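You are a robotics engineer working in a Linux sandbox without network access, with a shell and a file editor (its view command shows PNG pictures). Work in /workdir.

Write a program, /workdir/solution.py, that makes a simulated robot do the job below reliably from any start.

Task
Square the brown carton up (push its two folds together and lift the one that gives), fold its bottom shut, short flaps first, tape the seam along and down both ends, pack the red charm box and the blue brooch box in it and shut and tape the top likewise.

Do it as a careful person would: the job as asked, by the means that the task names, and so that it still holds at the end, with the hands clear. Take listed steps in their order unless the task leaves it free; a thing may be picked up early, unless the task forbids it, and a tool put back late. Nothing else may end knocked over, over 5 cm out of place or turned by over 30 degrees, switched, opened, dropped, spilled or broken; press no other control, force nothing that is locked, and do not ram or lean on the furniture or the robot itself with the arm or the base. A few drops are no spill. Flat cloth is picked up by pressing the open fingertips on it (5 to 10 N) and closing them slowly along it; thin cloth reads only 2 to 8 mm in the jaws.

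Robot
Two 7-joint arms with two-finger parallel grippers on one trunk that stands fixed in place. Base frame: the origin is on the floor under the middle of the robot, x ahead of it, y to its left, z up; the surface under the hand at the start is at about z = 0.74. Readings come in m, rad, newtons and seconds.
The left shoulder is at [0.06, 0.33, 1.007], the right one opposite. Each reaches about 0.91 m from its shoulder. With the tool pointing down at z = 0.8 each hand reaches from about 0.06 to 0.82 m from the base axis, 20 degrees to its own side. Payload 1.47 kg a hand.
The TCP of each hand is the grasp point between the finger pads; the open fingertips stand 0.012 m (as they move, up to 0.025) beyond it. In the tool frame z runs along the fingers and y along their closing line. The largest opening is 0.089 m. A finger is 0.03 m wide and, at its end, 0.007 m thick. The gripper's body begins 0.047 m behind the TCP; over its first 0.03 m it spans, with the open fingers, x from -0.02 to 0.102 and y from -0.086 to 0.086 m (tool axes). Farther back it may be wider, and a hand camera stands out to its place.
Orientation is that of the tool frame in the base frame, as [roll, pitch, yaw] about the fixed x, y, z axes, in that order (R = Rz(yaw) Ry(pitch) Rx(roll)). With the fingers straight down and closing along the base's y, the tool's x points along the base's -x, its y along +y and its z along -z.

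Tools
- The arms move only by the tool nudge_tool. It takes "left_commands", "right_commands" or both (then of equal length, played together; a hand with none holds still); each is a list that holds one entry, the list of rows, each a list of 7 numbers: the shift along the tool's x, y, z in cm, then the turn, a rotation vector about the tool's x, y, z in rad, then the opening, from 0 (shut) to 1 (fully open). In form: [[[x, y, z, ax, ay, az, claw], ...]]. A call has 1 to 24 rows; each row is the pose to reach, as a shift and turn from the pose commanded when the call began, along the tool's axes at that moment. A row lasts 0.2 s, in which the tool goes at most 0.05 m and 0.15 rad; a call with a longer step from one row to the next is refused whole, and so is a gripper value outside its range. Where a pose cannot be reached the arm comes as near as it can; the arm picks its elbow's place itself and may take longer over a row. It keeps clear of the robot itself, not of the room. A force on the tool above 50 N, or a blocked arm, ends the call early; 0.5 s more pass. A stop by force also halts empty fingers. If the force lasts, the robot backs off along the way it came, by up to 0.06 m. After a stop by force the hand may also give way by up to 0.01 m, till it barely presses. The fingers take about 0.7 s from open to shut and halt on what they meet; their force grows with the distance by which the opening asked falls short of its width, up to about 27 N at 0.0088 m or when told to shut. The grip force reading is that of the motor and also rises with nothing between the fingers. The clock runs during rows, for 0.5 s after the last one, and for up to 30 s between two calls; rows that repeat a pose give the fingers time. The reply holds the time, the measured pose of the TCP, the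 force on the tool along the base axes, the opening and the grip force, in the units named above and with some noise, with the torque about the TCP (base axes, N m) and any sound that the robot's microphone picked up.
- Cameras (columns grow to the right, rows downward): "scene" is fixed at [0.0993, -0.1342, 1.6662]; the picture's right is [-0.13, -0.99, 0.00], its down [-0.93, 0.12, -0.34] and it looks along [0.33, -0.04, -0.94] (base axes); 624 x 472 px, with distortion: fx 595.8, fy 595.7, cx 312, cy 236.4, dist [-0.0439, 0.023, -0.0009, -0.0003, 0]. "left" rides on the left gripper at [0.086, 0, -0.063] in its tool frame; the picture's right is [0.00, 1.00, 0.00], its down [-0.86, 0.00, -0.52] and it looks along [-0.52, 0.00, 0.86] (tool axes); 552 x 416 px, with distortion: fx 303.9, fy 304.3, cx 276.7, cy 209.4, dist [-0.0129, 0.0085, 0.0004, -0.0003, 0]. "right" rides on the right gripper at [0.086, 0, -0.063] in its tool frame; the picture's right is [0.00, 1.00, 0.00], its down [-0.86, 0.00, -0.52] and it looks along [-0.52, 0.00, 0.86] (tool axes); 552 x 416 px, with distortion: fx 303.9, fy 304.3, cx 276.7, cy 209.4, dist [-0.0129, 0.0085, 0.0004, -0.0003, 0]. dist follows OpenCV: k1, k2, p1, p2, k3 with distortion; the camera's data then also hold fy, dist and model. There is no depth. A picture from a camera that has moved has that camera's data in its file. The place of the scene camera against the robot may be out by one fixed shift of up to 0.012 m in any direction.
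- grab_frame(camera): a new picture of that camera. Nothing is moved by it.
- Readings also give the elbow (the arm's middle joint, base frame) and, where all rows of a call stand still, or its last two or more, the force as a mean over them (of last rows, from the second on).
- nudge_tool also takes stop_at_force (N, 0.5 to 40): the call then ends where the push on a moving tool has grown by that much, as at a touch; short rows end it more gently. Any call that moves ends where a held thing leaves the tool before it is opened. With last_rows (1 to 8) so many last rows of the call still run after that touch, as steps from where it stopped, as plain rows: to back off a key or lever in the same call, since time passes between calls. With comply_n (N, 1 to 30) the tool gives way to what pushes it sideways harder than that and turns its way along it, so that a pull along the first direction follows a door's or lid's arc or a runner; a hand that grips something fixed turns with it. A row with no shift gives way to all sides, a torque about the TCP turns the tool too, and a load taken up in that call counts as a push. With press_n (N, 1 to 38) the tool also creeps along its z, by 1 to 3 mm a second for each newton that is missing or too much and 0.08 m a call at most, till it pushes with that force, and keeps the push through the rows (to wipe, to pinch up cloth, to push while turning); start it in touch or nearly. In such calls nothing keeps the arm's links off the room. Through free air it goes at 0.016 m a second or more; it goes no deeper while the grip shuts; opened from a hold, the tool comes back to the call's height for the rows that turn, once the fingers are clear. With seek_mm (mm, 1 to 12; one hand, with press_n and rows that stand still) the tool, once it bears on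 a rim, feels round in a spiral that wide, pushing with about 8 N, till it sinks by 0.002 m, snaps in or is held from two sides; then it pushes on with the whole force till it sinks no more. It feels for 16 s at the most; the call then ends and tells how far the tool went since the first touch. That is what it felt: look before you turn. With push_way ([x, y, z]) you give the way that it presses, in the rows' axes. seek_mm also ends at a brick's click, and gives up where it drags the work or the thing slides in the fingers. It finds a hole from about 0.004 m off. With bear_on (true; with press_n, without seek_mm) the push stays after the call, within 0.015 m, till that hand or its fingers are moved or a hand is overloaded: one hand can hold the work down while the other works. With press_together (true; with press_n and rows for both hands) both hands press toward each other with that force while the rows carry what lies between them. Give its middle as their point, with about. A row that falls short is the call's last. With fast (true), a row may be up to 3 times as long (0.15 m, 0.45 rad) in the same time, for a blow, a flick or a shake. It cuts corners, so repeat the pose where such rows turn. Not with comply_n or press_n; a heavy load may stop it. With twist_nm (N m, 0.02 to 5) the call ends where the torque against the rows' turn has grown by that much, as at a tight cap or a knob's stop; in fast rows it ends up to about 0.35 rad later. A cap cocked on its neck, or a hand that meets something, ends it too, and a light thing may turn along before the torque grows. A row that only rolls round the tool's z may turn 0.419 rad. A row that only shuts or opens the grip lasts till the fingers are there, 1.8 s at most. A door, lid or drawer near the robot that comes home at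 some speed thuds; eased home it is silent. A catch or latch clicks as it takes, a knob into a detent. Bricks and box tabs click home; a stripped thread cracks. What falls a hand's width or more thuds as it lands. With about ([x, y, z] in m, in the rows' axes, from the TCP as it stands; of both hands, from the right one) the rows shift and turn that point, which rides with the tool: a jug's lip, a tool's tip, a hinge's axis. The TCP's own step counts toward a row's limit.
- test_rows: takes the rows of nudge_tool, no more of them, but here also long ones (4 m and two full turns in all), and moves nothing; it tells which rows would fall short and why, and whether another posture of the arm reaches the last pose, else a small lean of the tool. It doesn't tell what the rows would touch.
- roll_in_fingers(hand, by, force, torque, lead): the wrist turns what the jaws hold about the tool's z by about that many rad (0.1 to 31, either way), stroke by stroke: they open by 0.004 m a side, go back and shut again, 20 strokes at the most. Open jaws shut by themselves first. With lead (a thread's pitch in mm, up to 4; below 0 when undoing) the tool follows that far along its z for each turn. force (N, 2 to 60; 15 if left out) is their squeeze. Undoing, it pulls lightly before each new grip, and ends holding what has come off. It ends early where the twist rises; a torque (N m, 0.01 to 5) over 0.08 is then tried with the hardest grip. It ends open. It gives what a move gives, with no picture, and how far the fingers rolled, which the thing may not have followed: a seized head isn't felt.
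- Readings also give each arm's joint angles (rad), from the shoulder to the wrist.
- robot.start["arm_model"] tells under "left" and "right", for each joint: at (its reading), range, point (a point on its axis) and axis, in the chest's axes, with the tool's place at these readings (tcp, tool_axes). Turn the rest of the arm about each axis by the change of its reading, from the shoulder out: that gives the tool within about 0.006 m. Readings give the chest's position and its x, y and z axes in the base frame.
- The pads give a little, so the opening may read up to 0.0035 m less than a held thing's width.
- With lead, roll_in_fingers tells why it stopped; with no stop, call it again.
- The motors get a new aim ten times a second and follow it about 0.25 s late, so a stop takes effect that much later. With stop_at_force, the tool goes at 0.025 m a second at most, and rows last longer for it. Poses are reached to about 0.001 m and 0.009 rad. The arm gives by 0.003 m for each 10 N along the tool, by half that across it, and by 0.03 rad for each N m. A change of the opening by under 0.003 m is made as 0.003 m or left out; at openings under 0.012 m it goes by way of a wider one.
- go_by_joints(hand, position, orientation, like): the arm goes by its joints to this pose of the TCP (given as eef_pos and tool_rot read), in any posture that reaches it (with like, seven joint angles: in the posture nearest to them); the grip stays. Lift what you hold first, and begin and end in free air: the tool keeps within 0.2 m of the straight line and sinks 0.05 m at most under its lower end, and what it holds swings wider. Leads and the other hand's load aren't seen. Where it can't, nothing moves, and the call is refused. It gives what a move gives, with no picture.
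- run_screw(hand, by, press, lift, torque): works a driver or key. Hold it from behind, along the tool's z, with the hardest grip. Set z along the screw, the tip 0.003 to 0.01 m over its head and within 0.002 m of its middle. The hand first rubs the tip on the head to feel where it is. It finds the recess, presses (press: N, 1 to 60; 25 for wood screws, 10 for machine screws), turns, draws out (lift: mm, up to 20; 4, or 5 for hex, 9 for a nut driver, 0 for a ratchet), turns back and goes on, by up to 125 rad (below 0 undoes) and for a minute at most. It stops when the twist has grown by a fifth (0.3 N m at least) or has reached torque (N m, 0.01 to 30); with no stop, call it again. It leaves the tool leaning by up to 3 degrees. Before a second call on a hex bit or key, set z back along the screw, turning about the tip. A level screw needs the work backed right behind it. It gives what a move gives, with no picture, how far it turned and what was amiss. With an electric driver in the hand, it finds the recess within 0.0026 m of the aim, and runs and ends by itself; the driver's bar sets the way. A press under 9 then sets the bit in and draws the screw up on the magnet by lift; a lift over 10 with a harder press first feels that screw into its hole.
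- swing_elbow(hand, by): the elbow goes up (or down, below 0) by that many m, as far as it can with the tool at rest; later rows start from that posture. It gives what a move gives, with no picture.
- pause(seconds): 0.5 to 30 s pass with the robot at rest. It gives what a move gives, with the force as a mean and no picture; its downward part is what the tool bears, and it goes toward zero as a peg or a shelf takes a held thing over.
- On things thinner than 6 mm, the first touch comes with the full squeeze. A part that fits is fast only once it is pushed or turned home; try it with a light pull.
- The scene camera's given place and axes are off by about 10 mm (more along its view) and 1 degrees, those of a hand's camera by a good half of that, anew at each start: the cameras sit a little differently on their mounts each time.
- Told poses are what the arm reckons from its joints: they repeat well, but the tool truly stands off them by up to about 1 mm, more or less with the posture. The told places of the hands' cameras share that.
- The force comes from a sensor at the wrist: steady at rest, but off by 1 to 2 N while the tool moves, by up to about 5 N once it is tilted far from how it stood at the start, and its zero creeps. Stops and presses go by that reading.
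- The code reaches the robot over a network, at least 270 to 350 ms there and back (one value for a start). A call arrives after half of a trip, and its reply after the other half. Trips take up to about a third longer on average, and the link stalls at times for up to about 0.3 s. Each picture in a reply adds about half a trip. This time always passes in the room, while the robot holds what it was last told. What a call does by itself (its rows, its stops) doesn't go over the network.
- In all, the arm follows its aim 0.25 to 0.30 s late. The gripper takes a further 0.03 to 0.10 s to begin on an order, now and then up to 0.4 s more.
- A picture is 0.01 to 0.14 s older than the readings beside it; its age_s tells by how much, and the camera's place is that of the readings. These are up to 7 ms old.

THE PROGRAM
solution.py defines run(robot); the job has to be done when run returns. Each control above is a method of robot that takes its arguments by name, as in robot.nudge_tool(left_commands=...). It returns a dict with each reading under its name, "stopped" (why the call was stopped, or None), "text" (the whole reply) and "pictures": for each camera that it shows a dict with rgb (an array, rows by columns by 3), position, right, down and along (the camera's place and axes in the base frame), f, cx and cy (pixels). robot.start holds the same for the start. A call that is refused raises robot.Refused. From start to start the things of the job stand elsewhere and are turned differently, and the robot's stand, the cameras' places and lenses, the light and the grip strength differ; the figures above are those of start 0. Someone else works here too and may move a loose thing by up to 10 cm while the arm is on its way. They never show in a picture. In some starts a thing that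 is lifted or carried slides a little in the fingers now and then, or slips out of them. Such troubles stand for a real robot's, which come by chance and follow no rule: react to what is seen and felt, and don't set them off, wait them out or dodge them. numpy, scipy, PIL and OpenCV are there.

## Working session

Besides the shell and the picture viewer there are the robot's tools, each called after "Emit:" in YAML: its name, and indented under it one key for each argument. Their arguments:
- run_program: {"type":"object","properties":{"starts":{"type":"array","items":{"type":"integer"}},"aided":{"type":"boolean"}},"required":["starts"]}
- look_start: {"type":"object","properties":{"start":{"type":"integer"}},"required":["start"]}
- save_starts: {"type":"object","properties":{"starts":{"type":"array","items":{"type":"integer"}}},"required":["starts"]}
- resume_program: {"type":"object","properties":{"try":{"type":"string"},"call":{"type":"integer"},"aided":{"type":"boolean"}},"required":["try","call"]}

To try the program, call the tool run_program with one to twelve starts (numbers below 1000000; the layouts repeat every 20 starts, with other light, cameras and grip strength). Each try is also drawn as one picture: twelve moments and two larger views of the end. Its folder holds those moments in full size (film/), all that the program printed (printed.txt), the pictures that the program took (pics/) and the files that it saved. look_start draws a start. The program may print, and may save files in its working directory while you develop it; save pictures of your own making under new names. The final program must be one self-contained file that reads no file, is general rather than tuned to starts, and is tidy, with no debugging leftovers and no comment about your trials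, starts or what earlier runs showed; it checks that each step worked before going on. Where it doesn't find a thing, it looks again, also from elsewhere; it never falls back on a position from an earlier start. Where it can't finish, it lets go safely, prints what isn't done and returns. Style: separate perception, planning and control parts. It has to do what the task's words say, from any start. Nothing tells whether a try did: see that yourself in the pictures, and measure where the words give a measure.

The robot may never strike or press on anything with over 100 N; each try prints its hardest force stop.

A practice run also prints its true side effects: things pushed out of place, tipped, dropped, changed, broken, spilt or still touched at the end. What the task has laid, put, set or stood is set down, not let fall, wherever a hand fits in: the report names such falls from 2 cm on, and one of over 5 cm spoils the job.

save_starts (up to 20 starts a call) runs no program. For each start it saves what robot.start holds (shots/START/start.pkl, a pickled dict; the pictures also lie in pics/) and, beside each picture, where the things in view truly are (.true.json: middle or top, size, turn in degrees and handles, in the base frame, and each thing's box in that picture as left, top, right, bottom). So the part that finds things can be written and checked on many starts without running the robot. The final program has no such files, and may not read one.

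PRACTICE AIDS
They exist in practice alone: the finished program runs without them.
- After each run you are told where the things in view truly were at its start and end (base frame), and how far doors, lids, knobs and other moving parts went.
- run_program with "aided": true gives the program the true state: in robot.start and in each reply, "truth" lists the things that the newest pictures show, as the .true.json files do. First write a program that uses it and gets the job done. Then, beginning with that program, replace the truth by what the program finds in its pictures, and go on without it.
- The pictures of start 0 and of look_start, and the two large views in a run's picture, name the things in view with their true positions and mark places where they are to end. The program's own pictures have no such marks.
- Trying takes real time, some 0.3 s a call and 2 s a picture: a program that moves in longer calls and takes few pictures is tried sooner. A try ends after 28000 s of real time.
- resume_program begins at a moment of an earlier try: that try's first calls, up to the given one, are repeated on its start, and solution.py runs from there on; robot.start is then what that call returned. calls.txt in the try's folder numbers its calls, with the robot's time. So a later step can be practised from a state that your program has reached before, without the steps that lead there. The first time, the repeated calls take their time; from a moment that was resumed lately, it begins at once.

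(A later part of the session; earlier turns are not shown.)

```bash
cd /workdir && cat src/25_things.py
```

```text
# ======================================================================================
# Models of the things
# ======================================================================================

TABLE = 0.74
BOARD = 0.0035
HALF_LENGTH, HALF_WIDTH = 0.105, 0.075
LONG_HINGE, SHORT_HINGE, FLAP = 0.0504, 0.0464, 0.0766
BOTTOM, TOP = -1, 1
FLAT_SKEW = 2.0
ROLLER, ROLL_CENTRE, ROLL_RADIUS, GUN_HALF_WIDTH = 0.012, vec(-0.105, 0.058, 0.0), 0.055, 0.029
HANDLE_LOW, HANDLE_HIGH = vec(-0.295, 0.022, -0.016), vec(-0.175, 0.044, 0.016)
BOX_SIZES = {"red": vec(0.120, 0.052, 0.030), "blue": vec(0.085, 0.055, 0.034)}
LEAFLET_SIZE = vec(0.195, 0.42, 0.265)
TABLE_DEPTH = 0.62


class Solid(NamedTuple):
    """A convex body of one colour."""
    vertices: np.ndarray
    colour: str


class Mark(NamedTuple):
    """Level points about a thing's middle that show a colour or, with a negative weight, do not."""
    colour: str
    z: float
    points: np.ndarray
    weight: float


def rectangle(half_x, half_y, count=6):
    t = np.linspace(-1, 1, count, endpoint=False)
    side = np.c_[t, np.ones(count)]
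    return np.r_[side, -side, side[:, ::-1] * (1, -1), side[:, ::-1] * (-1, 1)] * (half_x, half_y)


def circle(centre, radius, count=24):
    angles = np.arange(count) * 360 / count
    return centre + radius * np.c_[cos(angles), sin(angles), np.zeros(count)]


@dataclass(frozen=True)
class Thing:
    """Something that lies on the table."""
    pose: Pose

    @property
    def yaw(self):
        return bearing(self.pose.R[:, 0])

    def moved(self, dx, dy, by):
        return replace(self, pose=Pose(self.pose.p + vec(dx, dy, 0), turn(UP, by) @ self.pose.R))

    def placed(self, spot, yaw):
        return self.moved(*(spot[:2] - self.pose.p[:2]), yaw - self.yaw)

    def varied(self, x):
        """The thing with the changes that a fit may make; doubts() gives their likely sizes."""
        return self.moved(*x[:3])

    def doubts(self):
        return vec(0.02, 0.02, 8.0)

    def distance(self, other):
        """How far apart two places of the thing are, with a turn counted at an arm of 0.15 m."""
        return norm(self.pose.p[:2] - other.pose.p[:2]) + 0.15 * np.radians(abs(wrap(self.yaw - other.yaw)))


@dataclass(frozen=True)
class Box(Thing):
    """x runs along its length."""
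    colour: str = "red"

    @classmethod
    def lying(cls, colour):
        return cls(Pose(vec(0, 0, TABLE + BOX_SIZES[colour][2] / 2), np.eye(3)), colour)

    @property
    def name(self):
        return self.colour + " box"

    @property
    def half(self):
        return BOX_SIZES[self.colour] / 2

    def blocks(self):
        return [Block(self.pose.p, self.pose.R, self.half)]

    def solids(self):
        return [Solid(self.blocks()[0].corners(), self.colour)]

    def marks(self):
        z = self.pose.p[2] + self.half[2]
        return [Mark(self.colour, z, rectangle(*self.half[:2] - 0.006), 1.0),
                Mark(self.colour, z, rectangle(*self.half[:2] + 0.012), -0.5)]


@dataclass(frozen=True)
class Gun(Thing):
    """The origin is the middle of the roller; x points to the nose, y to the roll, z along the roller."""
    name = "tape gun"
    SPHERES = np.array([(-0.008, 0.006, 0, 0.030), (-0.045, 0.022, 0, 0.034)]
                       + [(*centre, 0.036) for centre in circle(ROLL_CENTRE, 0.027, 6)]
                       + [(x, 0.033, 0, 0.021) for x in (-0.185, -0.22, -0.255, -0.285)])

    @classmethod
    def lying(cls):
        return cls(Pose(vec(0, 0, TABLE + GUN_HALF_WIDTH), np.eye(3)))

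    @property
    def middle(self):
        return self.pose.points(vec(-0.1415, 0.0505, 0))

    def blocks(self):
        z = GUN_HALF_WIDTH
        roll = [Block(self.pose.points(ROLL_CENTRE), self.pose.R @ turn(UP, a), vec(0.053, 0.022, z))
                for a in (0, 45, 90, 135)]
        return roll + [Block.between((-0.295, 0.021, -z), (-0.16, 0.046, 0.017), self.pose),
                       Block.between((-0.07, -0.012, -z), (0.012, 0.04, z), self.pose)]

    def solids(self):
        def disc(radius, low, high):
            return self.pose.points(np.concatenate([circle(ROLL_CENTRE + UP * z, radius) for z in (low, high)]))
        return [Solid(disc(ROLL_RADIUS, -0.024, 0.024), "orange"), Solid(disc(0.037, 0.024, 0.025), "red"),
                Solid(Block.between(HANDLE_LOW, HANDLE_HIGH, self.pose).corners(), "red")]

    def marks(self):
        z = self.pose.p[2]
        handle = np.c_[np.linspace(-0.285, -0.185, 12), np.full(12, 0.033)]
        return [Mark("orange", z + 0.024, circle(ROLL_CENTRE, 0.046)[:, :2], 0.4),
                Mark("red", z + 0.024, circle(ROLL_CENTRE, 0.028)[:, :2], 0.2), Mark("red", z + 0.012, handle, 0.4)]


@dataclass(frozen=True)
class Carton(Thing):
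    """x runs along the seam and z toward the top flaps; the origin is the middle of the tube.

    skew is the angle between its walls. flaps holds, for the bottom and for the top, how far the
    short flaps at -x and +x and the long flaps at -y and +y are folded in.
    """
    skew: float = 90.0
    flaps: dict = field(default_factory=lambda: {BOTTOM: np.zeros(4), TOP: np.zeros(4)})
    name = "carton"

    @classmethod
    def flat(cls):
        return cls(Pose(np.zeros(3), frame(vec(0, 1, 0), vec(1, 0, 0))), FLAT_SKEW).settled()

    @property
    def upper_end(self):
        """Which end is up, or 0 while it lies on a wall."""
        return int(np.round(self.pose.R[2, 2]))

    @property
    def yaw(self):
        axes = self.pose.R
        return bearing(axes[:, 0] if abs(axes[2, 0]) < 0.7 else axes[:, 1])

    @property
    def lid_height(self):
        return self.pose.p[2] + LONG_HINGE + BOARD

    def panels(self):
        """Corners of the four walls and the eight flaps."""
        along, across = vec(1, 0, 0), vec(cos(self.skew), -sin(self.skew), 0)
        panels = []
        for index, (middle, edge, hinge) in enumerate(((-along * HALF_LENGTH, across * HALF_WIDTH, SHORT_HINGE),
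                                                       (along * HALF_LENGTH, -across * HALF_WIDTH, SHORT_HINGE),
                                                       (across * HALF_WIDTH, along * HALF_LENGTH, LONG_HINGE),
                                                       (-across * HALF_WIDTH, -along * HALF_LENGTH, LONG_HINGE))):
            out = unit(np.cross(edge, UP))
            panels.append(middle + out * BOARD / 2 + CUBE @ np.array([edge, out * BOARD / 2, UP * hinge]))
            for end, angles in self.flaps.items():
                tipward = end * UP * cos(angles[index]) - out * sin(angles[index])
                face = end * UP * sin(angles[index]) + out * cos(angles[index])
                halves = np.array([edge - unit(edge) * 0.002, face * BOARD / 2, tipward * FLAP / 2])
                panels.append(middle + end * UP * hinge + halves[1] + halves[2] + CUBE @ halves)
        return self.pose.points(np.array(panels))

    def skin(self):
        """Points all over its panels."""
        a, b = np.meshgrid(np.linspace(0, 1, 6), np.linspace(0, 1, 3))
        corners = self.panels()[:, None, :, :]
        first = corners[..., 0, :]
        return (first + a.reshape(-1, 1) * (corners[..., 4, :] - first)
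                + b.reshape(-1, 1) * (corners[..., 1, :] - first)).reshape(-1, 3)

    def settled(self):
        """The same, standing on the table."""
        return replace(self, pose=self.pose.shifted(UP * (TABLE - self.panels()[..., 2].min())))

    def folded(self, short=None, long=None):
        """The same with the upper end's short or long flaps at an angle."""
        angles = self.flaps[self.upper_end].copy()
        for which, angle in ((slice(0, 2), short), (slice(2, 4), long)):
            if angle is not None:
                angles[which] = angle
        return replace(self, flaps={**self.flaps, self.upper_end: angles})

    def tipped(self, axis, by):
        return replace(self, pose=Pose(self.pose.p, turn(axis, by) @ self.pose.R), skew=90.0).settled()

    def level_box(self):
        """Its bounds about its middle, in level axes that turn with its yaw."""
        level = Pose(at_height(self.pose.p, 0), turn(UP, self.yaw))
        corners = level.inverse().points(self.panels().reshape(-1, 3))
        return corners.min(0), corners.max(0), level

    def blocks(self):
        return [Block.between(*self.level_box())]

    def solids(self):
        return [Solid(corners, "tan") for corners in self.panels()]

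    def marks(self):
        low, high, _ = self.level_box()
        middle, half = (low + high)[:2] / 2, (high - low)[:2] / 2
        top = high[2]
        if self.upper_end:
            top = self.lid_height if self.flaps[self.upper_end][2] > 30 else top - 0.005
        return [Mark("tan", top, middle + rectangle(*half - 0.008)[np.abs(rectangle(1, 1)[:, 1]) > 0.6], 0.6),
                Mark("tan", TABLE + 0.007, middle + rectangle(*half - 0.008), 0.4),
                Mark("tan", top, middle + rectangle(*half + 0.012), -0.6)]

    def varied(self, x):
        carton = replace(self.moved(*x[:3]), skew=self.skew + x[3])
        if self.upper_end:
            return replace(carton, flaps={**self.flaps, self.upper_end: self.flaps[self.upper_end] + x[4:]})
        return carton.settled()

    def doubts(self):
        skew = 0.01 if self.skew < 5 or max(self.flaps[BOTTOM]) > 30 else 4.0
        return np.r_[super().doubts(), skew, np.full(4 * abs(self.upper_end), 4.0)]


class Table(NamedTuple):
    """x runs from the near edge away from the robot, y from the right edge to the left."""
    pose: Pose
    width: float

    def inset(self, points):
        """How far inside the top's outline points are."""
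        x, y, _ = np.moveaxis(self.pose.inverse().points(points), -1, 0)
        return np.minimum.reduce([x, TABLE_DEPTH - x, y, self.width - y])


ROBOT_STAND = [Block.between((-0.3, -0.6, 0.0), (0.17, 0.6, TABLE)), Block.between((-0.3, -0.12, 0.0), (-0.04, 0.12, 2.0))]


class World:
    """The table, what stands around it, and by name the things that lie on it."""

    def __init__(self, table, leaflet):
        self.table, self.things = table, {}
        wall = (TABLE_DEPTH, -2, 0), (2, 2, 3)
        next_table = (-0.15, -2, 0), (1, -0.09, TABLE + 0.06)
        next_leaflet = (0.36, -2, 0), (1, -0.13, TABLE + 0.3)
        self.fixtures = ROBOT_STAND + leaflet + [Block.between(*span, table.pose) for span in (wall, next_table, next_leaflet)]

    def blocks(self, *but):
        return self.fixtures + [block for name, thing in self.things.items() if name not in but for block in thing.blocks()]

    def room(self, points, *but):
        """How far clouds of points are from the nearest obstacle."""
        return np.minimum.reduce([block.distance(points).min(-1) for block in self.blocks(*but)])
```

```bash
cd /workdir && cat src/50_motion_planning.py src/55_skills.py
```

```text
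# ======================================================================================
# Planning: postures and routes
# ======================================================================================

FINGER_SPHERES = 6
NO_LOAD = np.zeros((0, 4))
ROUTE_MARGIN = 0.025


class Track(NamedTuple):
    """The postures that an arm takes along a path, with its hull and the path's stage at each."""
    choice: tuple
    stages: list
    q: np.ndarray
    centres: np.ndarray
    radii: np.ndarray
    cost: float

    def gap(self, other):
        """The least distance from another arm that moves in step."""
        return sphere_gap(self.centres, self.radii, other.centres, other.radii).min()

    def gap_during(self, stages, other):
        """The least distance, in some stages, from another arm anywhere on its track."""
        return sphere_gap(self.centres[np.isin(self.stages, stages), None], self.radii, other.centres, other.radii).min()


def sphere_gap(centres, radii, other_centres, other_radii):
    squares = (centres ** 2).sum(-1)[..., :, None] + (other_centres ** 2).sum(-1)[..., None, :]
    apart = np.sqrt(np.maximum(squares - 2 * centres @ other_centres.swapaxes(-1, -2), 0))
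    return (apart - radii[:, None] - other_radii).min((-1, -2))


def block_gaps(centres, radii, blocks):
    gaps = np.ones(centres.shape[:-1])
    for block in blocks:
        gaps = np.minimum(gaps, block.distance(centres) - radii)
    return gaps


def self_gap(centres, radii):
    return sphere_gap(centres[..., Arm.WRIST:, :], radii[Arm.WRIST:], centres[..., :Arm.TRUNK, :], radii[:Arm.TRUNK])


class Planner:
    """Finds postures for tool paths, and routes between postures, clear of what stands around."""

    def __init__(self, arms):
        self.arms = arms
        self.random = np.random.default_rng(1)

    def tracks(self, side, skill, choices, blocks, work=(), load=NO_LOAD, near=None, start=None, seeds=5):
        """The workable ways for one arm to do a skill with any of some choices, cheapest first.

        Fingers and load may touch the table. The hand may touch the work, the arm's links may not.
        """
        arm, paths = self.arms[side], [skill(*choice) for choice in choices]
        stages = [stage for stage, poses in paths[0].items() for _ in poses]
        paths = [sum(path.values(), []) for path in paths]
        p = np.array([[pose.p for pose in path] for path in paths])
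        R = np.array([[pose.R for pose in path] for path in paths])
        hand = np.array([np.r_[hand_spheres(pose.grip), load] for pose in paths[0]])
        body = len(hand[0]) - len(load) - FINGER_SPHERES
        tool = p[:, :, None] + hand[..., :3] @ R.swapaxes(-1, -2)
        gaps = block_gaps(tool, hand[0, :, 3], blocks)
        gaps[..., :body] = np.minimum(gaps[..., :body], tool[..., :body, 2] - hand[0, :body, 3] - TABLE) - 0.003
        room = gaps.min((1, 2))
        stretch = norm(p - 0.22 * R[..., 2] - arm.shoulder)
        index = np.flatnonzero((room > 0) & (stretch.max(1) < 0.76) & (stretch.min(1) > 0.16))
        if not len(index):
            return []
        if start is None:
            q, index = arm.seeds(p[index, 0], R[index, 0], seeds).reshape(-1, 7), np.repeat(index, seeds)
        else:
            q = np.tile(start, (len(index), 1))
        postures = np.zeros((len(index), 0, 7))
        for t in range(p.shape[1]):
            fresh = t == 0 and start is None
            q, miss = arm.solve(p[index, t], R[index, t], q, 8 if fresh else 4,
                                0.1 * fresh * (np.arange(len(q)) % 2)[:, None])
            good = (miss < 0.001) & (arm.leeway(q) > 0.12)
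            q, index, postures = q[good], index[good], np.concatenate([postures, q[:, None]], 1)[good]
            if not len(index):
                return []
        centres, radii = arm.hull(postures, hand)
        links = slice(Arm.TRUNK, len(Arm.LINKS))
        link_room = np.minimum(block_gaps(centres[..., links, :], radii[links], [*blocks, *work]),
                               centres[..., links, 2] - radii[links] - TABLE).min((1, 2)) - 0.008
        room = np.minimum(room[index], np.minimum(link_room, self_gap(centres, radii).min(1) + 0.01))
        travel = 0.05 + 4 * norm(np.diff(p, axis=1)) + norm(to_rotvec(R[:, 1:] @ R[:, :-1].swapaxes(-1, -2)))
        haste = np.abs(np.diff(postures, axis=1)).max(2) / travel[index]
        cost = (np.abs(postures - arm.REST).max(1) @ vec(0.15, 0.2, 0.2, 0.15, 0.12, 0.08, 0.05)
                + 4 * np.maximum(0, 0.45 - arm.leeway(postures).min(1))
                + 2 * np.maximum(0, 0.9 - postures[..., 3].min(1))
                + 0.5 * np.maximum(0, haste.max(1, initial=0) - 1.5)
                + 30 * np.maximum(0, 0.02 - room))
        if near is not None:
            cost += 0.06 * norm(postures[:, 0] - near)
        return [Track(choices[index[i]], stages, postures[i], centres[i], radii, cost[i])
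                for i in np.argsort(cost) if room[i] > 0]

    def pair(self, skill, variants, blocks, work=(), depth=12):
        """The cheapest tracks, by side, for a skill whose two roles the arms share; None if there are none."""
        pairs = []
        for role in (1, -1):
            left = self.tracks("left", skill, [(role, *v) for v in variants], blocks, work)
            right = left and self.tracks("right", skill, [(-role, *v) for v in variants], blocks, work)
            pairs += itertools.product(left[:depth], right[:depth])
        for a, b in sorted(pairs, key=lambda two: two[0].cost + two[1].cost):
            if a.gap(b) > 0.004:
                return {"left": a, "right": b}
        return None

    def route(self, side, start, goal, hand, blocks, other_hull, allowed=None):
        """Postures that lead from start to goal by straight joint moves; None if there is no way."""
        arm = self.arms[side]

        def room(q):
            centres, radii = arm.hull(q, hand)
            moving, sizes = centres[..., Arm.TRUNK:, :], radii[Arm.TRUNK:]
            gaps = np.minimum(block_gaps(moving, sizes, blocks), moving[..., 2] - sizes - TABLE).min(-1)
            gaps = np.minimum(gaps, sphere_gap(moving, sizes, *other_hull))
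            gaps = np.minimum(gaps, self_gap(centres, radii) + ROUTE_MARGIN)
            return gaps if allowed is None else np.where(allowed(arm.forward(q)[1]), gaps, -1.0)

        ends = [(end, room(end) - 0.004) for end in (start, goal)]

        def free(a, b, samples):
            q = a[..., None, :] + (b - a)[..., None, :] * np.linspace(0, 1, samples)[:, None]
            needed = np.minimum.reduce([least + 0.025 * norm(q - end) for end, least in ends])
            return (room(q) >= np.minimum(needed, ROUTE_MARGIN)).all(-1)

        def first_free(routes):
            routes.sort(key=lambda r: norm(np.diff([start, *r], axis=0)).sum())
            for r in routes[:12]:
                if all(free(a, b, 48) for a, b in zip([start, *r], r)):
                    return r
            return None

        found = first_free([[goal]])
        for spread in (0.25, 0.5, 0.9):
            if found:
                break
            share = self.random.uniform(size=(2, 160, 1))
            vias = start + (goal - start) * share[0]
            vias[:, :6] += 0.6 * share[1] * (arm.REST - vias)[:, :6]
            vias = arm.within_limits(vias + spread * self.random.normal(size=vias.shape) * (arm.SPREAD + 0.2))
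            vias = vias[(room(vias) > ROUTE_MARGIN) & (arm.leeway(vias) > 0.12)]
            out, back = free(start, vias, 14), free(goal, vias, 14)
            found = first_free([[via, goal] for via in vias[out & back]])
            if not found and out.any() and back.any():
                a, b = map(np.array, zip(*itertools.product(vias[out][:16], vias[back][:16])))
                linked = free(a, b, 14)
                found = first_free([[x, y, goal] for x, y in zip(a[linked], b[linked])])
        return found


def camera_pose(eye, target, roll, grip=1.0):
    """The tool pose for a picture from eye toward target; with no roll the picture's top is ahead."""
    axes = frame(target - eye, vec(0.0, -1.0, 0.0)) @ turn(UP, roll)
    return Pose(eye, axes).carry(CAMERA_MOUNT.inverse()).gripping(grip)


# ======================================================================================
# Planning: skills
#
# A skill gives one hand's path as named stages, each a list of poses; the first pose hovers clear
# of the work. In skills for two hands, role is 1 or -1 and tells which side of the carton is whose.
# ======================================================================================

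HOVER = 0.10
GUN_GRASP = Pose(vec(-0.205, 0.033, 0.0), frame(leaning(X, 45), X))


def located(origin, **stages):
    return {name: [origin.carry(pose) for pose in poses] for name, poses in stages.items()}


def level_frame(thing, z, role=1):
    return Pose(at_height(thing.pose.p, z), turn(UP, thing.yaw + (role < 0) * 180))


def glide(start, goal, t):
    """A level frame part of the way between two things' places; it turns by the shorter way."""
    return Pose(at_height(start.pose.p * (1 - t) + goal.pose.p * t, TABLE),
                turn(UP, start.yaw + t * wrap(goal.yaw - start.yaw)))


def dragging(start, goal, role, spot, lean, roll):
    """Press a fingertip on the flat carton and slide it."""
    spot = role * vec(*spot, 0.0)
    touch = touching(spot + UP * 3 * BOARD, UP, frame(leaning(-unit(spot), lean), turn(UP, roll) @ spot))
    first, last = glide(start, goal, 0), glide(start, goal, 1)
    return {**located(first, hover=[touch.shifted(UP * HOVER)], near=[touch.shifted(UP * 0.006)]),
            "slide": [glide(start, goal, t).carry(touch) for t in np.linspace(0, 1, 7)[1:]],
            **located(last, leave=[touch.shifted(UP * HOVER)])}


def fold_stop(skew, press, camera):
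    """A shut finger that backs the fold which stays on the table."""
    lean = np.interp(skew, (45, 90), (0, 32))
    edge = vec(press - HALF_LENGTH - np.interp(skew, (30, 90), (0, BOARD)), 0, 0.0015 + 2 * FINGER_THICKNESS * sin(lean))
    return tip_at(edge - (X * cos(lean) + UP * sin(lean)) * FINGER_THICKNESS, frame(leaning(X, lean), Y * camera))


def fold_lifter(skew, press, camera, grip=0.5):
    """Half-open jaws that lift the other fold with one pad and come to sit astride it."""
    wall, span = X * cos(skew) + UP * sin(skew), grip * JAW_SPAN
    fold = vec(HALF_LENGTH, 0, BOARD) + 2 * HALF_WIDTH * wall
    if skew >= 85:
        lean = (180 - skew) / 2
        pad = fold + BOARD * (UP + X * (1 + cos(skew)) / sin(skew)) - wall * (span * sin(lean) / sin(skew) + press)
    else:
        lean, depth = np.interp(skew, (10, 60, 85), (20, 40, 47)), np.interp(skew, (2, 10, 45, 75), (-4, 0, 15, 24))
        slope = max(skew, 90 - lean)
        pad = fold + BOARD * np.cross(Y, wall) - depth / 1000 * (X * cos(slope) + UP * sin(slope)) - X * press
    return tip_at(pad + (UP * sin(lean) - X * cos(lean)) * span / 2, frame(leaning(-X, lean), Y * camera), grip)


OVERFOLD = 136


def squaring(carton, role, camera):
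    """Push the folds together while one is lifted, then fold past square, for the card springs back."""
    origin = level_frame(carton, TABLE).carry(Pose(-X * HALF_WIDTH * cos(carton.skew), np.eye(3)))
    hand = fold_lifter if role > 0 else fold_stop
    steps = ((2, 0.004), (8, 0.012), (12, 0.016), (20, 0.012), (30, 0.006), (45, 0.002), (60, 0.001), (75, 0.001))
    ready = hand(np.clip(carton.skew, 2, 80), -0.008, camera)
    near = ready.shifted(-ready.R[:, 2] * np.interp(carton.skew, (2, 30), (0.02, 0.05)))
    rise = [hand(skew, press, camera) for skew, press in steps if skew > carton.skew - 3] + [hand(90, 0.0, camera)]
    if role > 0:
        clear = [hand(90, 0.003, camera)] * 3
        overfold = [hand(skew, 0.003, camera) for skew in (*np.linspace(97, OVERFOLD, 7), 124, 112, 100, 88)]
        leave = [overfold[-1].shifted((X + UP) * d) for d in (0.008, 0.07)]
    else:
        clear = [rise[-1].shifted(by) for by in (0, (UP - X) * 0.03, vec(-0.13, 0, 0.17))]
        overfold, leave = clear[-1:] * 11, clear[-1:] * 2
    return located(origin, hover=[near.shifted(UP * 0.08)], near=[near], down=[ready], rise=rise,
                   clear=clear, overfold=overfold, leave=leave)


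def quarter_turn(carton, axis, sense, spot, swing):
    """The carton along a quarter turn about its own x or y, on the way to a spot and swung about the upright."""
    def at(t):
        tipped = carton.tipped(carton.pose.R[:, axis], 90 * sense * t)
        return tipped.moved(*(spot - tipped.pose.p)[:2] * t, swing * t)
    return [carton] + [at(t) for t in np.linspace(0, 1, 9)]


def tipping(course, axis, sense, role, cone, bias, grip=0.6):
    """Pinch opposite walls between the hands' fingertips, turn the carton just clear of the table and set it down."""
    start, end = course[0].pose, course[-1].pose
    pivot, half = start.R[:, axis], (HALF_LENGTH, HALF_WIDTH)[axis] + BOARD
    inward = -role * pivot
    R = frame(inward * cos(cone) - turn(pivot, bias - 45 * sense) @ UP * sin(cone), -inward)
    touch = start.inverse().carry(touching(start.p - inward * half, -inward, R, grip))

    def hand(pose, press, lift=0.0):
        return pose.carry(touch.shifted(inward @ start.R * press)).shifted(UP * lift)

    return {"hover": [hand(start, -0.03, HOVER)], "near": [hand(start, -0.015)], "pinch": [hand(start, 0.004)],
            "turn": [hand(carton.pose, 0.004, 0.014) for carton in course[1:]], "down": [hand(end, 0.004)],
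            "release": [hand(end, -0.02)], "leave": [hand(end, -0.05, HOVER + 0.03)]}


def carrying(start, goal, lift, role, camera):
    """Take the carton by a standing long flap and move it."""
    flap_top = start.pose.p[2] - TABLE + LONG_HINGE + FLAP
    hold = tip_at(vec(0, role * (HALF_WIDTH + BOARD / 2), flap_top - 0.045), frame(-UP, X * camera))
    above, around = hold.shifted(UP * 0.085).gripping(0.5), hold.gripping(0.5)
    return {**located(glide(start, goal, 0), hover=[above], near=[around]),
            "carry": [glide(start, goal, t).carry(hold.shifted(UP * lift)) for t in np.linspace(0, 1, 7)],
            **located(glide(start, goal, 1), down=[hold], release=[around], leave=[above])}


def folding(carton, long, deepest, role, lean, roll):
    """Push a flap in, further than it is to stay; the hands' pushes cancel, so the carton stays put."""
    outward, half, hinge_height, radius = ((Y, HALF_WIDTH, LONG_HINGE, 0.05) if long
                                           else (X, HALF_LENGTH, SHORT_HINGE, 0.06))
    R = frame(leaning(-outward, lean), outward) @ turn(UP, roll)

    def push(angle):
        along, face = UP * cos(angle) - outward * sin(angle), UP * sin(angle) + outward * cos(angle)
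        return touching(outward * half + UP * hinge_height + along * radius + face * BOARD, face, R)

    free = 20 if long else 50
    return located(level_frame(carton, carton.pose.p[2], role), hover=[push(-22).shifted(UP * 0.07)], near=[push(-22)],
                   fold=[push(a) for a in np.linspace(-5, deepest, 11)],
                   back=[push(a) for a in np.linspace(deepest, free, 6)[1:]],
                   leave=[push(free).shifted(UP * 0.09 + outward * 0.06)])


def shutting(carton, direction, camera, lean, twist):
    """Press both long flaps shut ahead of the tape gun, a finger on each."""
    R = frame(leaning(heading(twist), lean), heading(twist) * camera)
    spot = X * 0.065 + heading(twist) * FINGER_HALF_WIDTH * np.sign(lean)
    steps = ((0.04, 0.85), (0.03, 0.75), (0.02, 0.62), (0.01, 0.55), (0.003, 0.52), (-0.006, 0.52))
    press = [touching(spot + UP * z, UP, R, min(1.0, grip / cos(twist) + abs(twist) / 250)) for z, grip in steps]
    return located(level_frame(carton, carton.lid_height, direction), hover=[press[0].shifted(UP * 0.05)], press=press)


def steadying(carton, direction, camera, lean, toward):
    """Press on the taped part of the lid, behind the tape gun, so that the carton does not slide."""
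    touch = touching(X * -0.06, UP, frame(leaning(heading(toward), lean), heading(toward) * camera))
    return located(level_frame(carton, carton.lid_height, direction),
                   hover=[touch.shifted(UP * 0.07)], press=[touch.shifted(-UP * 0.003)])


def taping(carton, grasp, direction):
    """Roll the gun up one end, along the seam and down the other end, and tilt its blade through the tape."""
    def gun(along, height, tilt):
        nose = leaning(-X, tilt)
        return Pose(vec(along, 0, height), np.column_stack([nose, np.cross(Y, nose), Y])).carry(grasp)

    wall, lid, tail = HALF_LENGTH + BOARD + ROLLER, ROLLER - 0.005, -0.05
    pressed = wall - 0.007
    return located(
        level_frame(carton, carton.lid_height, direction),
        hover=[gun(-wall - 0.03, 0.0, 5)], near=[gun(-wall - 0.012, tail, 5)], stick=[gun(-pressed, tail, 5)],
        rise=[gun(-pressed, 0.004, 5), gun(0.006 - pressed, lid, 5), gun(-0.04, lid, 5)],
        along=[gun(0.0, lid, 15), gun(0.04, lid, 30), gun(0.085, lid, 45)],
        corner=[gun(wall - 0.008, lid + 0.001, 45), gun(wall + 0.001, 0.002, 45), gun(wall + 0.004, -0.006, 45),
                gun(wall + 0.004, -0.014, 45), gun(pressed + 0.002, -0.014, 45)],
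        down=[gun(pressed + 0.002, tail, 45)],
        cut=[gun(pressed + 0.002, tail, 40), gun(pressed + 0.004, tail, 35)],
        leave=[gun(wall + 0.025, tail + 0.005, 35), gun(wall + 0.03, 0.06, 35)])


def gun_handling(gun, grasp):
    """Take the gun by its handle. Its nose would droop, but the tilted hand's palm props its tail."""
    around = grasp.gripping(0.55)
    return located(gun.pose, hover=[around.shifted(vec(0.01, 0, 0.085))], around=[around],
                   lift=[grasp.shifted(UP * 0.03), grasp.shifted(vec(0.04, 0, 0.09))])


class Berth(NamedTuple):
    """A box's place in the carton, and how the hand holds it so as to fit in there too."""
    along: float
    across: float
    yaw: float
    roll: float
    pitch: float
    offset: float


BERTHS = {"red": Berth(0.036, -0.010, 39, -8, -24, 0.027), "blue": Berth(-0.047, 0.018, 33, 12, 7, -0.019)}


def box_grasp(box):
    berth, grip = BERTHS[box.colour], 2 * box.half[1] / JAW_SPAN
    R = turn(Y, berth.pitch) @ np.diag([1.0, -1.0, -1.0])
    return tip_at(vec(berth.offset, 0, box.half[2] - 0.014), R, grip).gripping(grip - 0.004 / JAW_SPAN)


def box_taking(box, end):
    hold = box_grasp(box)
    around = hold.gripping(1.0)
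    return located(level_frame(box, box.pose.p[2], end), hover=[around.shifted(UP * 0.08)], around=[around],
                   lift=[hold.shifted(UP * 0.02), hold.shifted(UP * 0.09)])


def packing(carton, box, grasp, end, mirror):
    """Lower a box to its berth, or to the berth's mirror image, and let go of it."""
    berth = BERTHS[box.colour]
    R = turn(UP, berth.yaw * mirror) @ turn(X, berth.roll * mirror)
    floor = carton.pose.p[2] - SHORT_HINGE + BOARD
    hold = Pose(vec(berth.along, berth.across * mirror, np.abs(R[2]) @ box.half), R).carry(grasp)
    free = hold.gripping((2 * box.half[1] + 0.006) / JAW_SPAN)
    return located(level_frame(carton, floor, end), hover=[hold.shifted(UP * 0.195)], inside=[hold.shifted(UP * 0.012)],
                   down=[hold], release=[free], leave=[free.shifted(UP * 0.195)])
```

```bash
cd /workdir && cat src/60_tactics.py dev/t_plan.py dev/wl.py dev/ld.py
```

```text
# ======================================================================================
# Planning: who does what, and where the carton is to stand for it
# ======================================================================================

SHORT_FOLD, LONG_FOLD = 152, 102
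BOTH_WAYS = (1, -1)
PINCHES = tuple(itertools.product((45, 55), (-20, 0, 20)))


class Plan(NamedTuple):
    """skill gives the skill for the thing as it is seen last; tracks tells each hand's part in it."""
    skill: Callable
    tracks: dict
    goal: Thing = None

    @property
    def cost(self):
        return max(track.cost for track in self.tracks.values())

    def paths(self, thing):
        skill = self.skill(thing)
        return {side: skill(*track.choice) for side, track in self.tracks.items()}


def worst(plans):
    return max(plan.cost for plan in plans) if plans and None not in plans else np.inf


def cheapest(plans):
    return min(filter(None, plans), key=lambda plan: plan.cost, default=None)


def gun_load(grasp):
    return np.c_[grasp.inverse().points(Gun.SPHERES[:, :3]), Gun.SPHERES[:, 3]]


class Tactics:
    """Each method returns None where there is no way."""

    def __init__(self, planner, world):
        self.planner, self.world = planner, world

    def two_handed(self, carton, skill, variants, goal=None):
        work = carton.blocks() + (goal.blocks() if goal else [])
        tracks = self.planner.pair(skill(carton), list(variants), self.world.blocks("carton"), work)
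        return tracks and Plan(skill, tracks, goal)

    def one_handed(self, thing, skill, choices, goal=None, sides=SIDES, **options):
        found = [Plan(skill, {side: track}, goal) for side in sides for track in self.planner.tracks(
            side, skill(thing), list(choices), self.world.blocks(thing.name), thing.blocks(), **options)[:1]]
        return cheapest(found)

    def passes(self, course, margin=0.008):
        """Whether the carton keeps clear of everything on a course, or at least comes no nearer."""
        room = self.world.room(np.array([carton.skin() for carton in course]), "carton")
        return room.min() > min(margin, room[0] - 0.002)

    def slides(self, start, goal):
        level = glide(start, goal, 0).inverse()
        return [replace(start, pose=glide(start, goal, t).carry(level.carry(start.pose))) for t in np.linspace(0, 1, 7)]

    def drag(self, carton, goal):
        if not self.passes(self.slides(carton, goal)):
            return None
        spots = ((0.15, 0.0), (0.14, 0.095), (0.14, -0.095))
        plans = [self.two_handed(carton, lambda seen: partial(dragging, seen, goal),
                                 itertools.product([spot], (0, 20), (0, 90, -90)), goal) for spot in spots]
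        return cheapest(plans)

    def square(self, carton):
        origin = carton.pose.shifted(-carton.pose.R[:, 0] * HALF_WIDTH * cos(carton.skew))
        opened = [replace(carton, skew=skew, pose=origin.shifted(origin.R[:, 0] * HALF_WIDTH * cos(skew))).settled()
                  for skew in (OVERFOLD + 4, 86)]
        if self.world.room(opened[0].skin(), "carton") < 0.004:
            return None
        plan = self.two_handed(carton, lambda seen: partial(squaring, seen), [(1,), (-1,)])
        return plan and plan._replace(goal=opened[1])

    def tip(self, carton, axis, sense, goal):
        swing = wrap(bearing(goal.pose.R[:, axis]) - bearing(carton.pose.R[:, axis]))
        course = partial(quarter_turn, axis=axis, sense=sense, spot=goal.pose.p, swing=swing)
        if abs(swing) > 80 or not self.passes(course(carton)):
            return None
        return self.two_handed(carton, lambda seen: partial(tipping, course(seen), axis, sense), PINCHES, goal)

    def carry(self, carton, goal, lift):
        if not self.passes(self.slides(carton, goal)):
            return None
        return self.one_handed(carton, lambda seen: partial(carrying, seen, goal, lift),
                               list(itertools.product(BOTH_WAYS, BOTH_WAYS)), goal)

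    def fold_short(self, carton, deepest=SHORT_FOLD):
        return self.two_handed(carton, lambda seen: partial(folding, seen, False, deepest), [(12, 0)])

    def fold_long(self, carton):
        return self.two_handed(carton, lambda seen: partial(folding, seen, True, LONG_FOLD),
                               itertools.product((28, 22), (0, 90, -90)))

    def tape(self, carton, grasp=GUN_GRASP):
        """The gun's plan, and those of the hand that holds the carton ahead of the gun and behind it."""
        blocks, work = self.world.blocks("carton", "tape gun"), carton.blocks()
        helps = ((shutting, ("hover", "near", "stick", "rise"), [(camera, *way) for camera in BOTH_WAYS for way in ((0, 0), (-15, 0), (15, 25), (-15, -25))]),
                 (steadying, ("corner", "down", "cut", "leave"), list(itertools.product(BOTH_WAYS, (20, 45), (0, 70, 135)))))

        @cache
        def holds(index, direction):
            skill, _, variants = helps[index]
            return self.planner.tracks("left", partial(skill, carton), [(direction, *v) for v in variants], blocks, work)

        best = None
        for gun in self.planner.tracks("right", partial(taping, carton, grasp), [(1,), (-1,)], blocks, work,
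                                       gun_load(grasp), seeds=24)[:14]:
            if best and gun.cost > worst(best) - 0.15:
                break
            plans = [Plan(lambda seen: partial(taping, seen, grasp), {"right": gun})]
            for index, (skill, stages, _) in enumerate(helps):
                hold = next((t for t in holds(index, *gun.choice)[:40] if gun.gap_during(stages, t) > 0.006), None)
                if hold is None:
                    break
                plans.append(Plan(partial(partial, skill), {"left": hold}))
            if len(plans) == 3 and worst(plans) < worst(best):
                best = plans
        return best

    def take_gun(self, gun, grasp=GUN_GRASP):
        return self.one_handed(gun, lambda seen: partial(gun_handling, seen), [(grasp,)], sides=["right"], seeds=60)

    def take_box(self, box):
        return self.one_handed(box, lambda seen: partial(box_taking, seen), [(1,), (-1,)], seeds=8)

    def pack(self, carton, box, grasp, side, ways):
        return self.one_handed(carton, lambda seen: partial(packing, seen, box, grasp), ways, sides=[side], seeds=8)

    def packing_way(self, carton, boxes):
        """The plan for the worse of the boxes, in the way round that suits both best."""
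        takes = [self.take_box(box) for box in boxes]
        if None in takes:
            return None
        ways = [[self.pack(carton, box, box_grasp(box), *take.tracks, [way]) for box, take in zip(boxes, takes)]
                for way in itertools.product(BOTH_WAYS, BOTH_WAYS)]
        best = min(ways, key=worst)
        return None if None in best else max(best, key=lambda plan: plan.cost)

    def stations(self, carton, yaws, overhang=-0.008):
        """The carton at the places and turns where it stands on the table, clear of everything."""
        table, level = self.world.table, level_frame(carton, 0.0)
        skin = level.inverse().points(carton.skin()[::2])
        spots = table.pose.points(level_grid(np.arange(0.08, 0.3, 0.02), np.arange(0.2, table.width - 0.2, 0.03), 0.0))
        spots, found = spots.reshape(-1, 1, 3), []
        for yaw in yaws:
            points = spots + skin @ turn(UP, yaw).T
            feet = points[:, skin[:, 2] < TABLE + 0.012]
            good = (self.world.room(points, "carton") > 0.02) & (table.inset(feet).min(1) > -overhang)
            found += [carton.placed(spot[0], yaw) for spot in spots[good]]
        return found

    def best_move(self, carton, stations, need, move, enough=8):
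        """The plan that brings the carton to a station where what it needs next is easiest done.

        need gives the plans for that at a station. Stations are tried at random, then round the best one.
        """
        rated = {}

        def rate(index):
            cost = worst(need(stations[index]))
            plan = cost < np.inf and move(stations[index])
            effort = max(plan.cost, 0.6) + carton.distance(stations[index]) if plan else np.inf
            rated[index] = cost + 0.5 * effort, plan

        def ranked():
            return sorted((index for index in rated if rated[index][1]), key=lambda index: rated[index][0])

        def with_errors(index):
            errors = ((0.006, 0.005, 2.5), (-0.006, 0.005, -2.5), (0.0, -0.007, 0.0))
            return rated[index][0] + np.mean([min(3.0, worst(need(stations[index].moved(*e)))) for e in errors])

        for index in self.planner.random.permutation(len(stations)):
            rate(index)
            if len(ranked()) >= enough:
                break
        if not ranked():
            return None
        best = stations[ranked()[0]]
        for index in sorted(set(range(len(stations))) - set(rated), key=lambda i: best.distance(stations[i]))[:2 * enough]:
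            rate(index)
        return rated[min(ranked()[:4], key=with_errors)][1]

    def drag_to_square(self, carton):
        stations = self.stations(carton, np.arange(-130, -49, 10) + 180 * (carton.yaw > 45 or carton.yaw < -160), 0.03)
        return self.best_move(carton, stations, lambda there: [self.square(there)], partial(self.drag, carton))

    def carry_for(self, carton, need, lift):
        stations = self.stations(carton, carton.yaw + np.arange(-120, 121, 8))
        return self.best_move(carton, stations, need, lambda there: self.carry(carton, there, lift))

    def tips(self, carton, end):
        """The quarter turns that bring an end nearer to being up: axis, sense and the carton after it."""
        turns = [(axis, sense, carton.tipped(carton.pose.R[:, axis], 90 * sense))
                 for axis in (0, 1) for sense in BOTH_WAYS if abs(carton.pose.R[2, axis]) < 0.5]
        return [turned for turned in turns if turned[2].upper_end * end > carton.upper_end * end]

    def tip_toward(self, carton, end, need):
        """A quarter turn toward having an end up, or else a swing on the table that makes one possible."""
        def onward(there):
            if there.upper_end == end:
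                return need(there)
            return [cheapest(self.tip(there, *turned) for turned in self.tips(there, end))]

        def swings(axis):
            return np.arange(-30, 31, 10) - wrap(bearing(carton.pose.R[:, axis]) + 90, 180)

        def search(axis, sense, tipped):
            if abs(swings(axis).mean()) > 62 or not self.planner.pair(
                    partial(tipping, [carton] * 2, axis, sense), list(PINCHES), self.world.blocks("carton")):
                return None
            return self.best_move(carton, self.stations(tipped, tipped.yaw + swings(axis)), onward,
                                  partial(self.tip, carton, axis, sense), 5)

        return (cheapest(search(*turned) for turned in self.tips(carton, end))
                or cheapest(search(axis, 0, carton) for axis in {turned[0] for turned in self.tips(carton, end)}))


exec(open('/workdir/dev/wl.py').read())
def d(p,t0): return '%.2f@(%.2f %.2f %d)%ds'%(p.cost,*p.goal.pose.p[:2],p.goal.yaw,time.time()-t0) if p else 'NONE'
def one(s):
    W,T=world(s); c=W.things['carton']; o=['%d'%s]
    def go(tag,f):
        nonlocal c
        t0=time.time(); p=f(); o.append(tag+' '+d(p,t0))
        if not p: raise Setback
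        c=W.things['carton']=p.goal
    tapeneed=lambda x:(lambda t:t and t+[T.fold_long(x)])(T.tape(x.folded(84,47)))
    try:
        if worst([T.square(c)])>0.9: go('drag',lambda:T.drag_to_square(c))
        go('sq',lambda:T.square(c))
        while c.upper_end!=BOTTOM: go('tip',lambda:T.tip_toward(c,BOTTOM,lambda x:[T.fold_short(x)]))
        o.append('short %.2f'%worst([T.fold_short(c)])); c=c.folded(84)
        go('carry',lambda:T.carry_for(c,tapeneed,0.02)); o.append('tape %.2f'%worst(tapeneed(c))); c=c.folded(90,90)
        for _ in range(4):
            if c.upper_end!=TOP: go('tip',lambda:T.tip_toward(c,TOP,lambda x:[Plan(None,{0:Track(0,0,0,0,0,0.3)})]))
        bx=[W.things['red box'],W.things['blue box']]
        pk=lambda x:(lambda f:[f,f and T.packing_way(x,bx)])(T.fold_short(x))
        go('carry',lambda:T.carry_for(c,pk,0.02)); o.append('pack %s'%[round(float(p.cost),2) for p in pk(c)]); del W.things['red box'],W.things['blue box']; c=c.folded(84)
        go('carry',lambda:T.carry_for(c,tapeneed,0.005)); o.append('tape %.2f'%worst(tapeneed(c)))
    except Setback: pass
    print(' | '.join(o),flush=True)
for s in sys.argv[1:]: one(int(s))
exec(open('/workdir/dev/ld.py').read())
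WS=pickle.load(open('/workdir/dev/worlds.pkl','rb'))
H=Hands(Fake(start(0))); P=Planner(H.arms)
def world(s):
    (tp,_,w),lf,th=WS[s]; W=World(Table(Pose(*tp),w),[Block(*b) for b in lf])
    for t in (Carton.flat(),Box.lying('red'),Box.lying('blue'),Gun.lying()): W.things[t.name]=t.placed(*th[t.name])
    return W,Tactics(P,W)
def standing(end):
    return Carton(Pose(np.zeros(3),frame(UP*end,X))).settled()
import sys,pickle,time,glob,json,os
exec(''.join(open(f).read() for f in sorted(glob.glob('/workdir/src/[1-8]*.py'))))
np.set_printoptions(precision=3,suppress=True,linewidth=200)
SURV=sorted(glob.glob('/workdir/runs/03[012]_start*/survey.pkl'),key=lambda f:int(f.split('start')[1].split('/')[0]))
def start(s): return pickle.load(open('/workdir/shots/%d/start.pkl'%s,'rb'))
def shot_truth(s):
    T={}
    for f in glob.glob('/workdir/shots/%d/pics/*.true.json'%s):
        d=json.load(open(f)); T.update({t['name']:t for t in (d['things'] if isinstance(d,dict) else d)})
    return T
def survey(f,cal=True):
    s=int(f.split('start')[1].split('/')[0]); data,T=pickle.load(open(f,'rb')); T={**shot_truth(s),**T}
    views=[View(*d) for d in data]
    if cal:
        c=f[:-4]+'_cal.pkl'
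        if not os.path.exists(c): pickle.dump({k:tuple(v) for k,v in calibrate(views).items()},open(c,'wb'))
        fx={k:Pose(*v) for k,v in pickle.load(open(c,'rb')).items()}
        for c in fx:
            own=[v for v in views if v.camera==c]
            for v in own: v.correct(fx[c],(0,0))
            g=table_tint(own)
            for v in own: v.correct(fx[c],g)
    return s,views,T
def show(ims,cols=3,scale=1,name='a'):
    w=max(i.shape[1] for i in ims); h=max(i.shape[0] for i in ims); ims=[np.pad(i,((0,h-i.shape[0]),(0,w-i.shape[1]),(0,0))) for i in ims]
    ims+=[ims[0]*0]*(-len(ims)%cols); o=np.vstack([np.hstack(ims[k:k+cols]) for k in range(0,len(ims),cols)])
    cv2.imwrite('/workdir/view/%s.png'%name,cv2.resize(o[:,:,::-1],None,fx=scale,fy=scale,interpolation=cv2.INTER_AREA))
class Fake:
    def __init__(s,st): s.start=st
```

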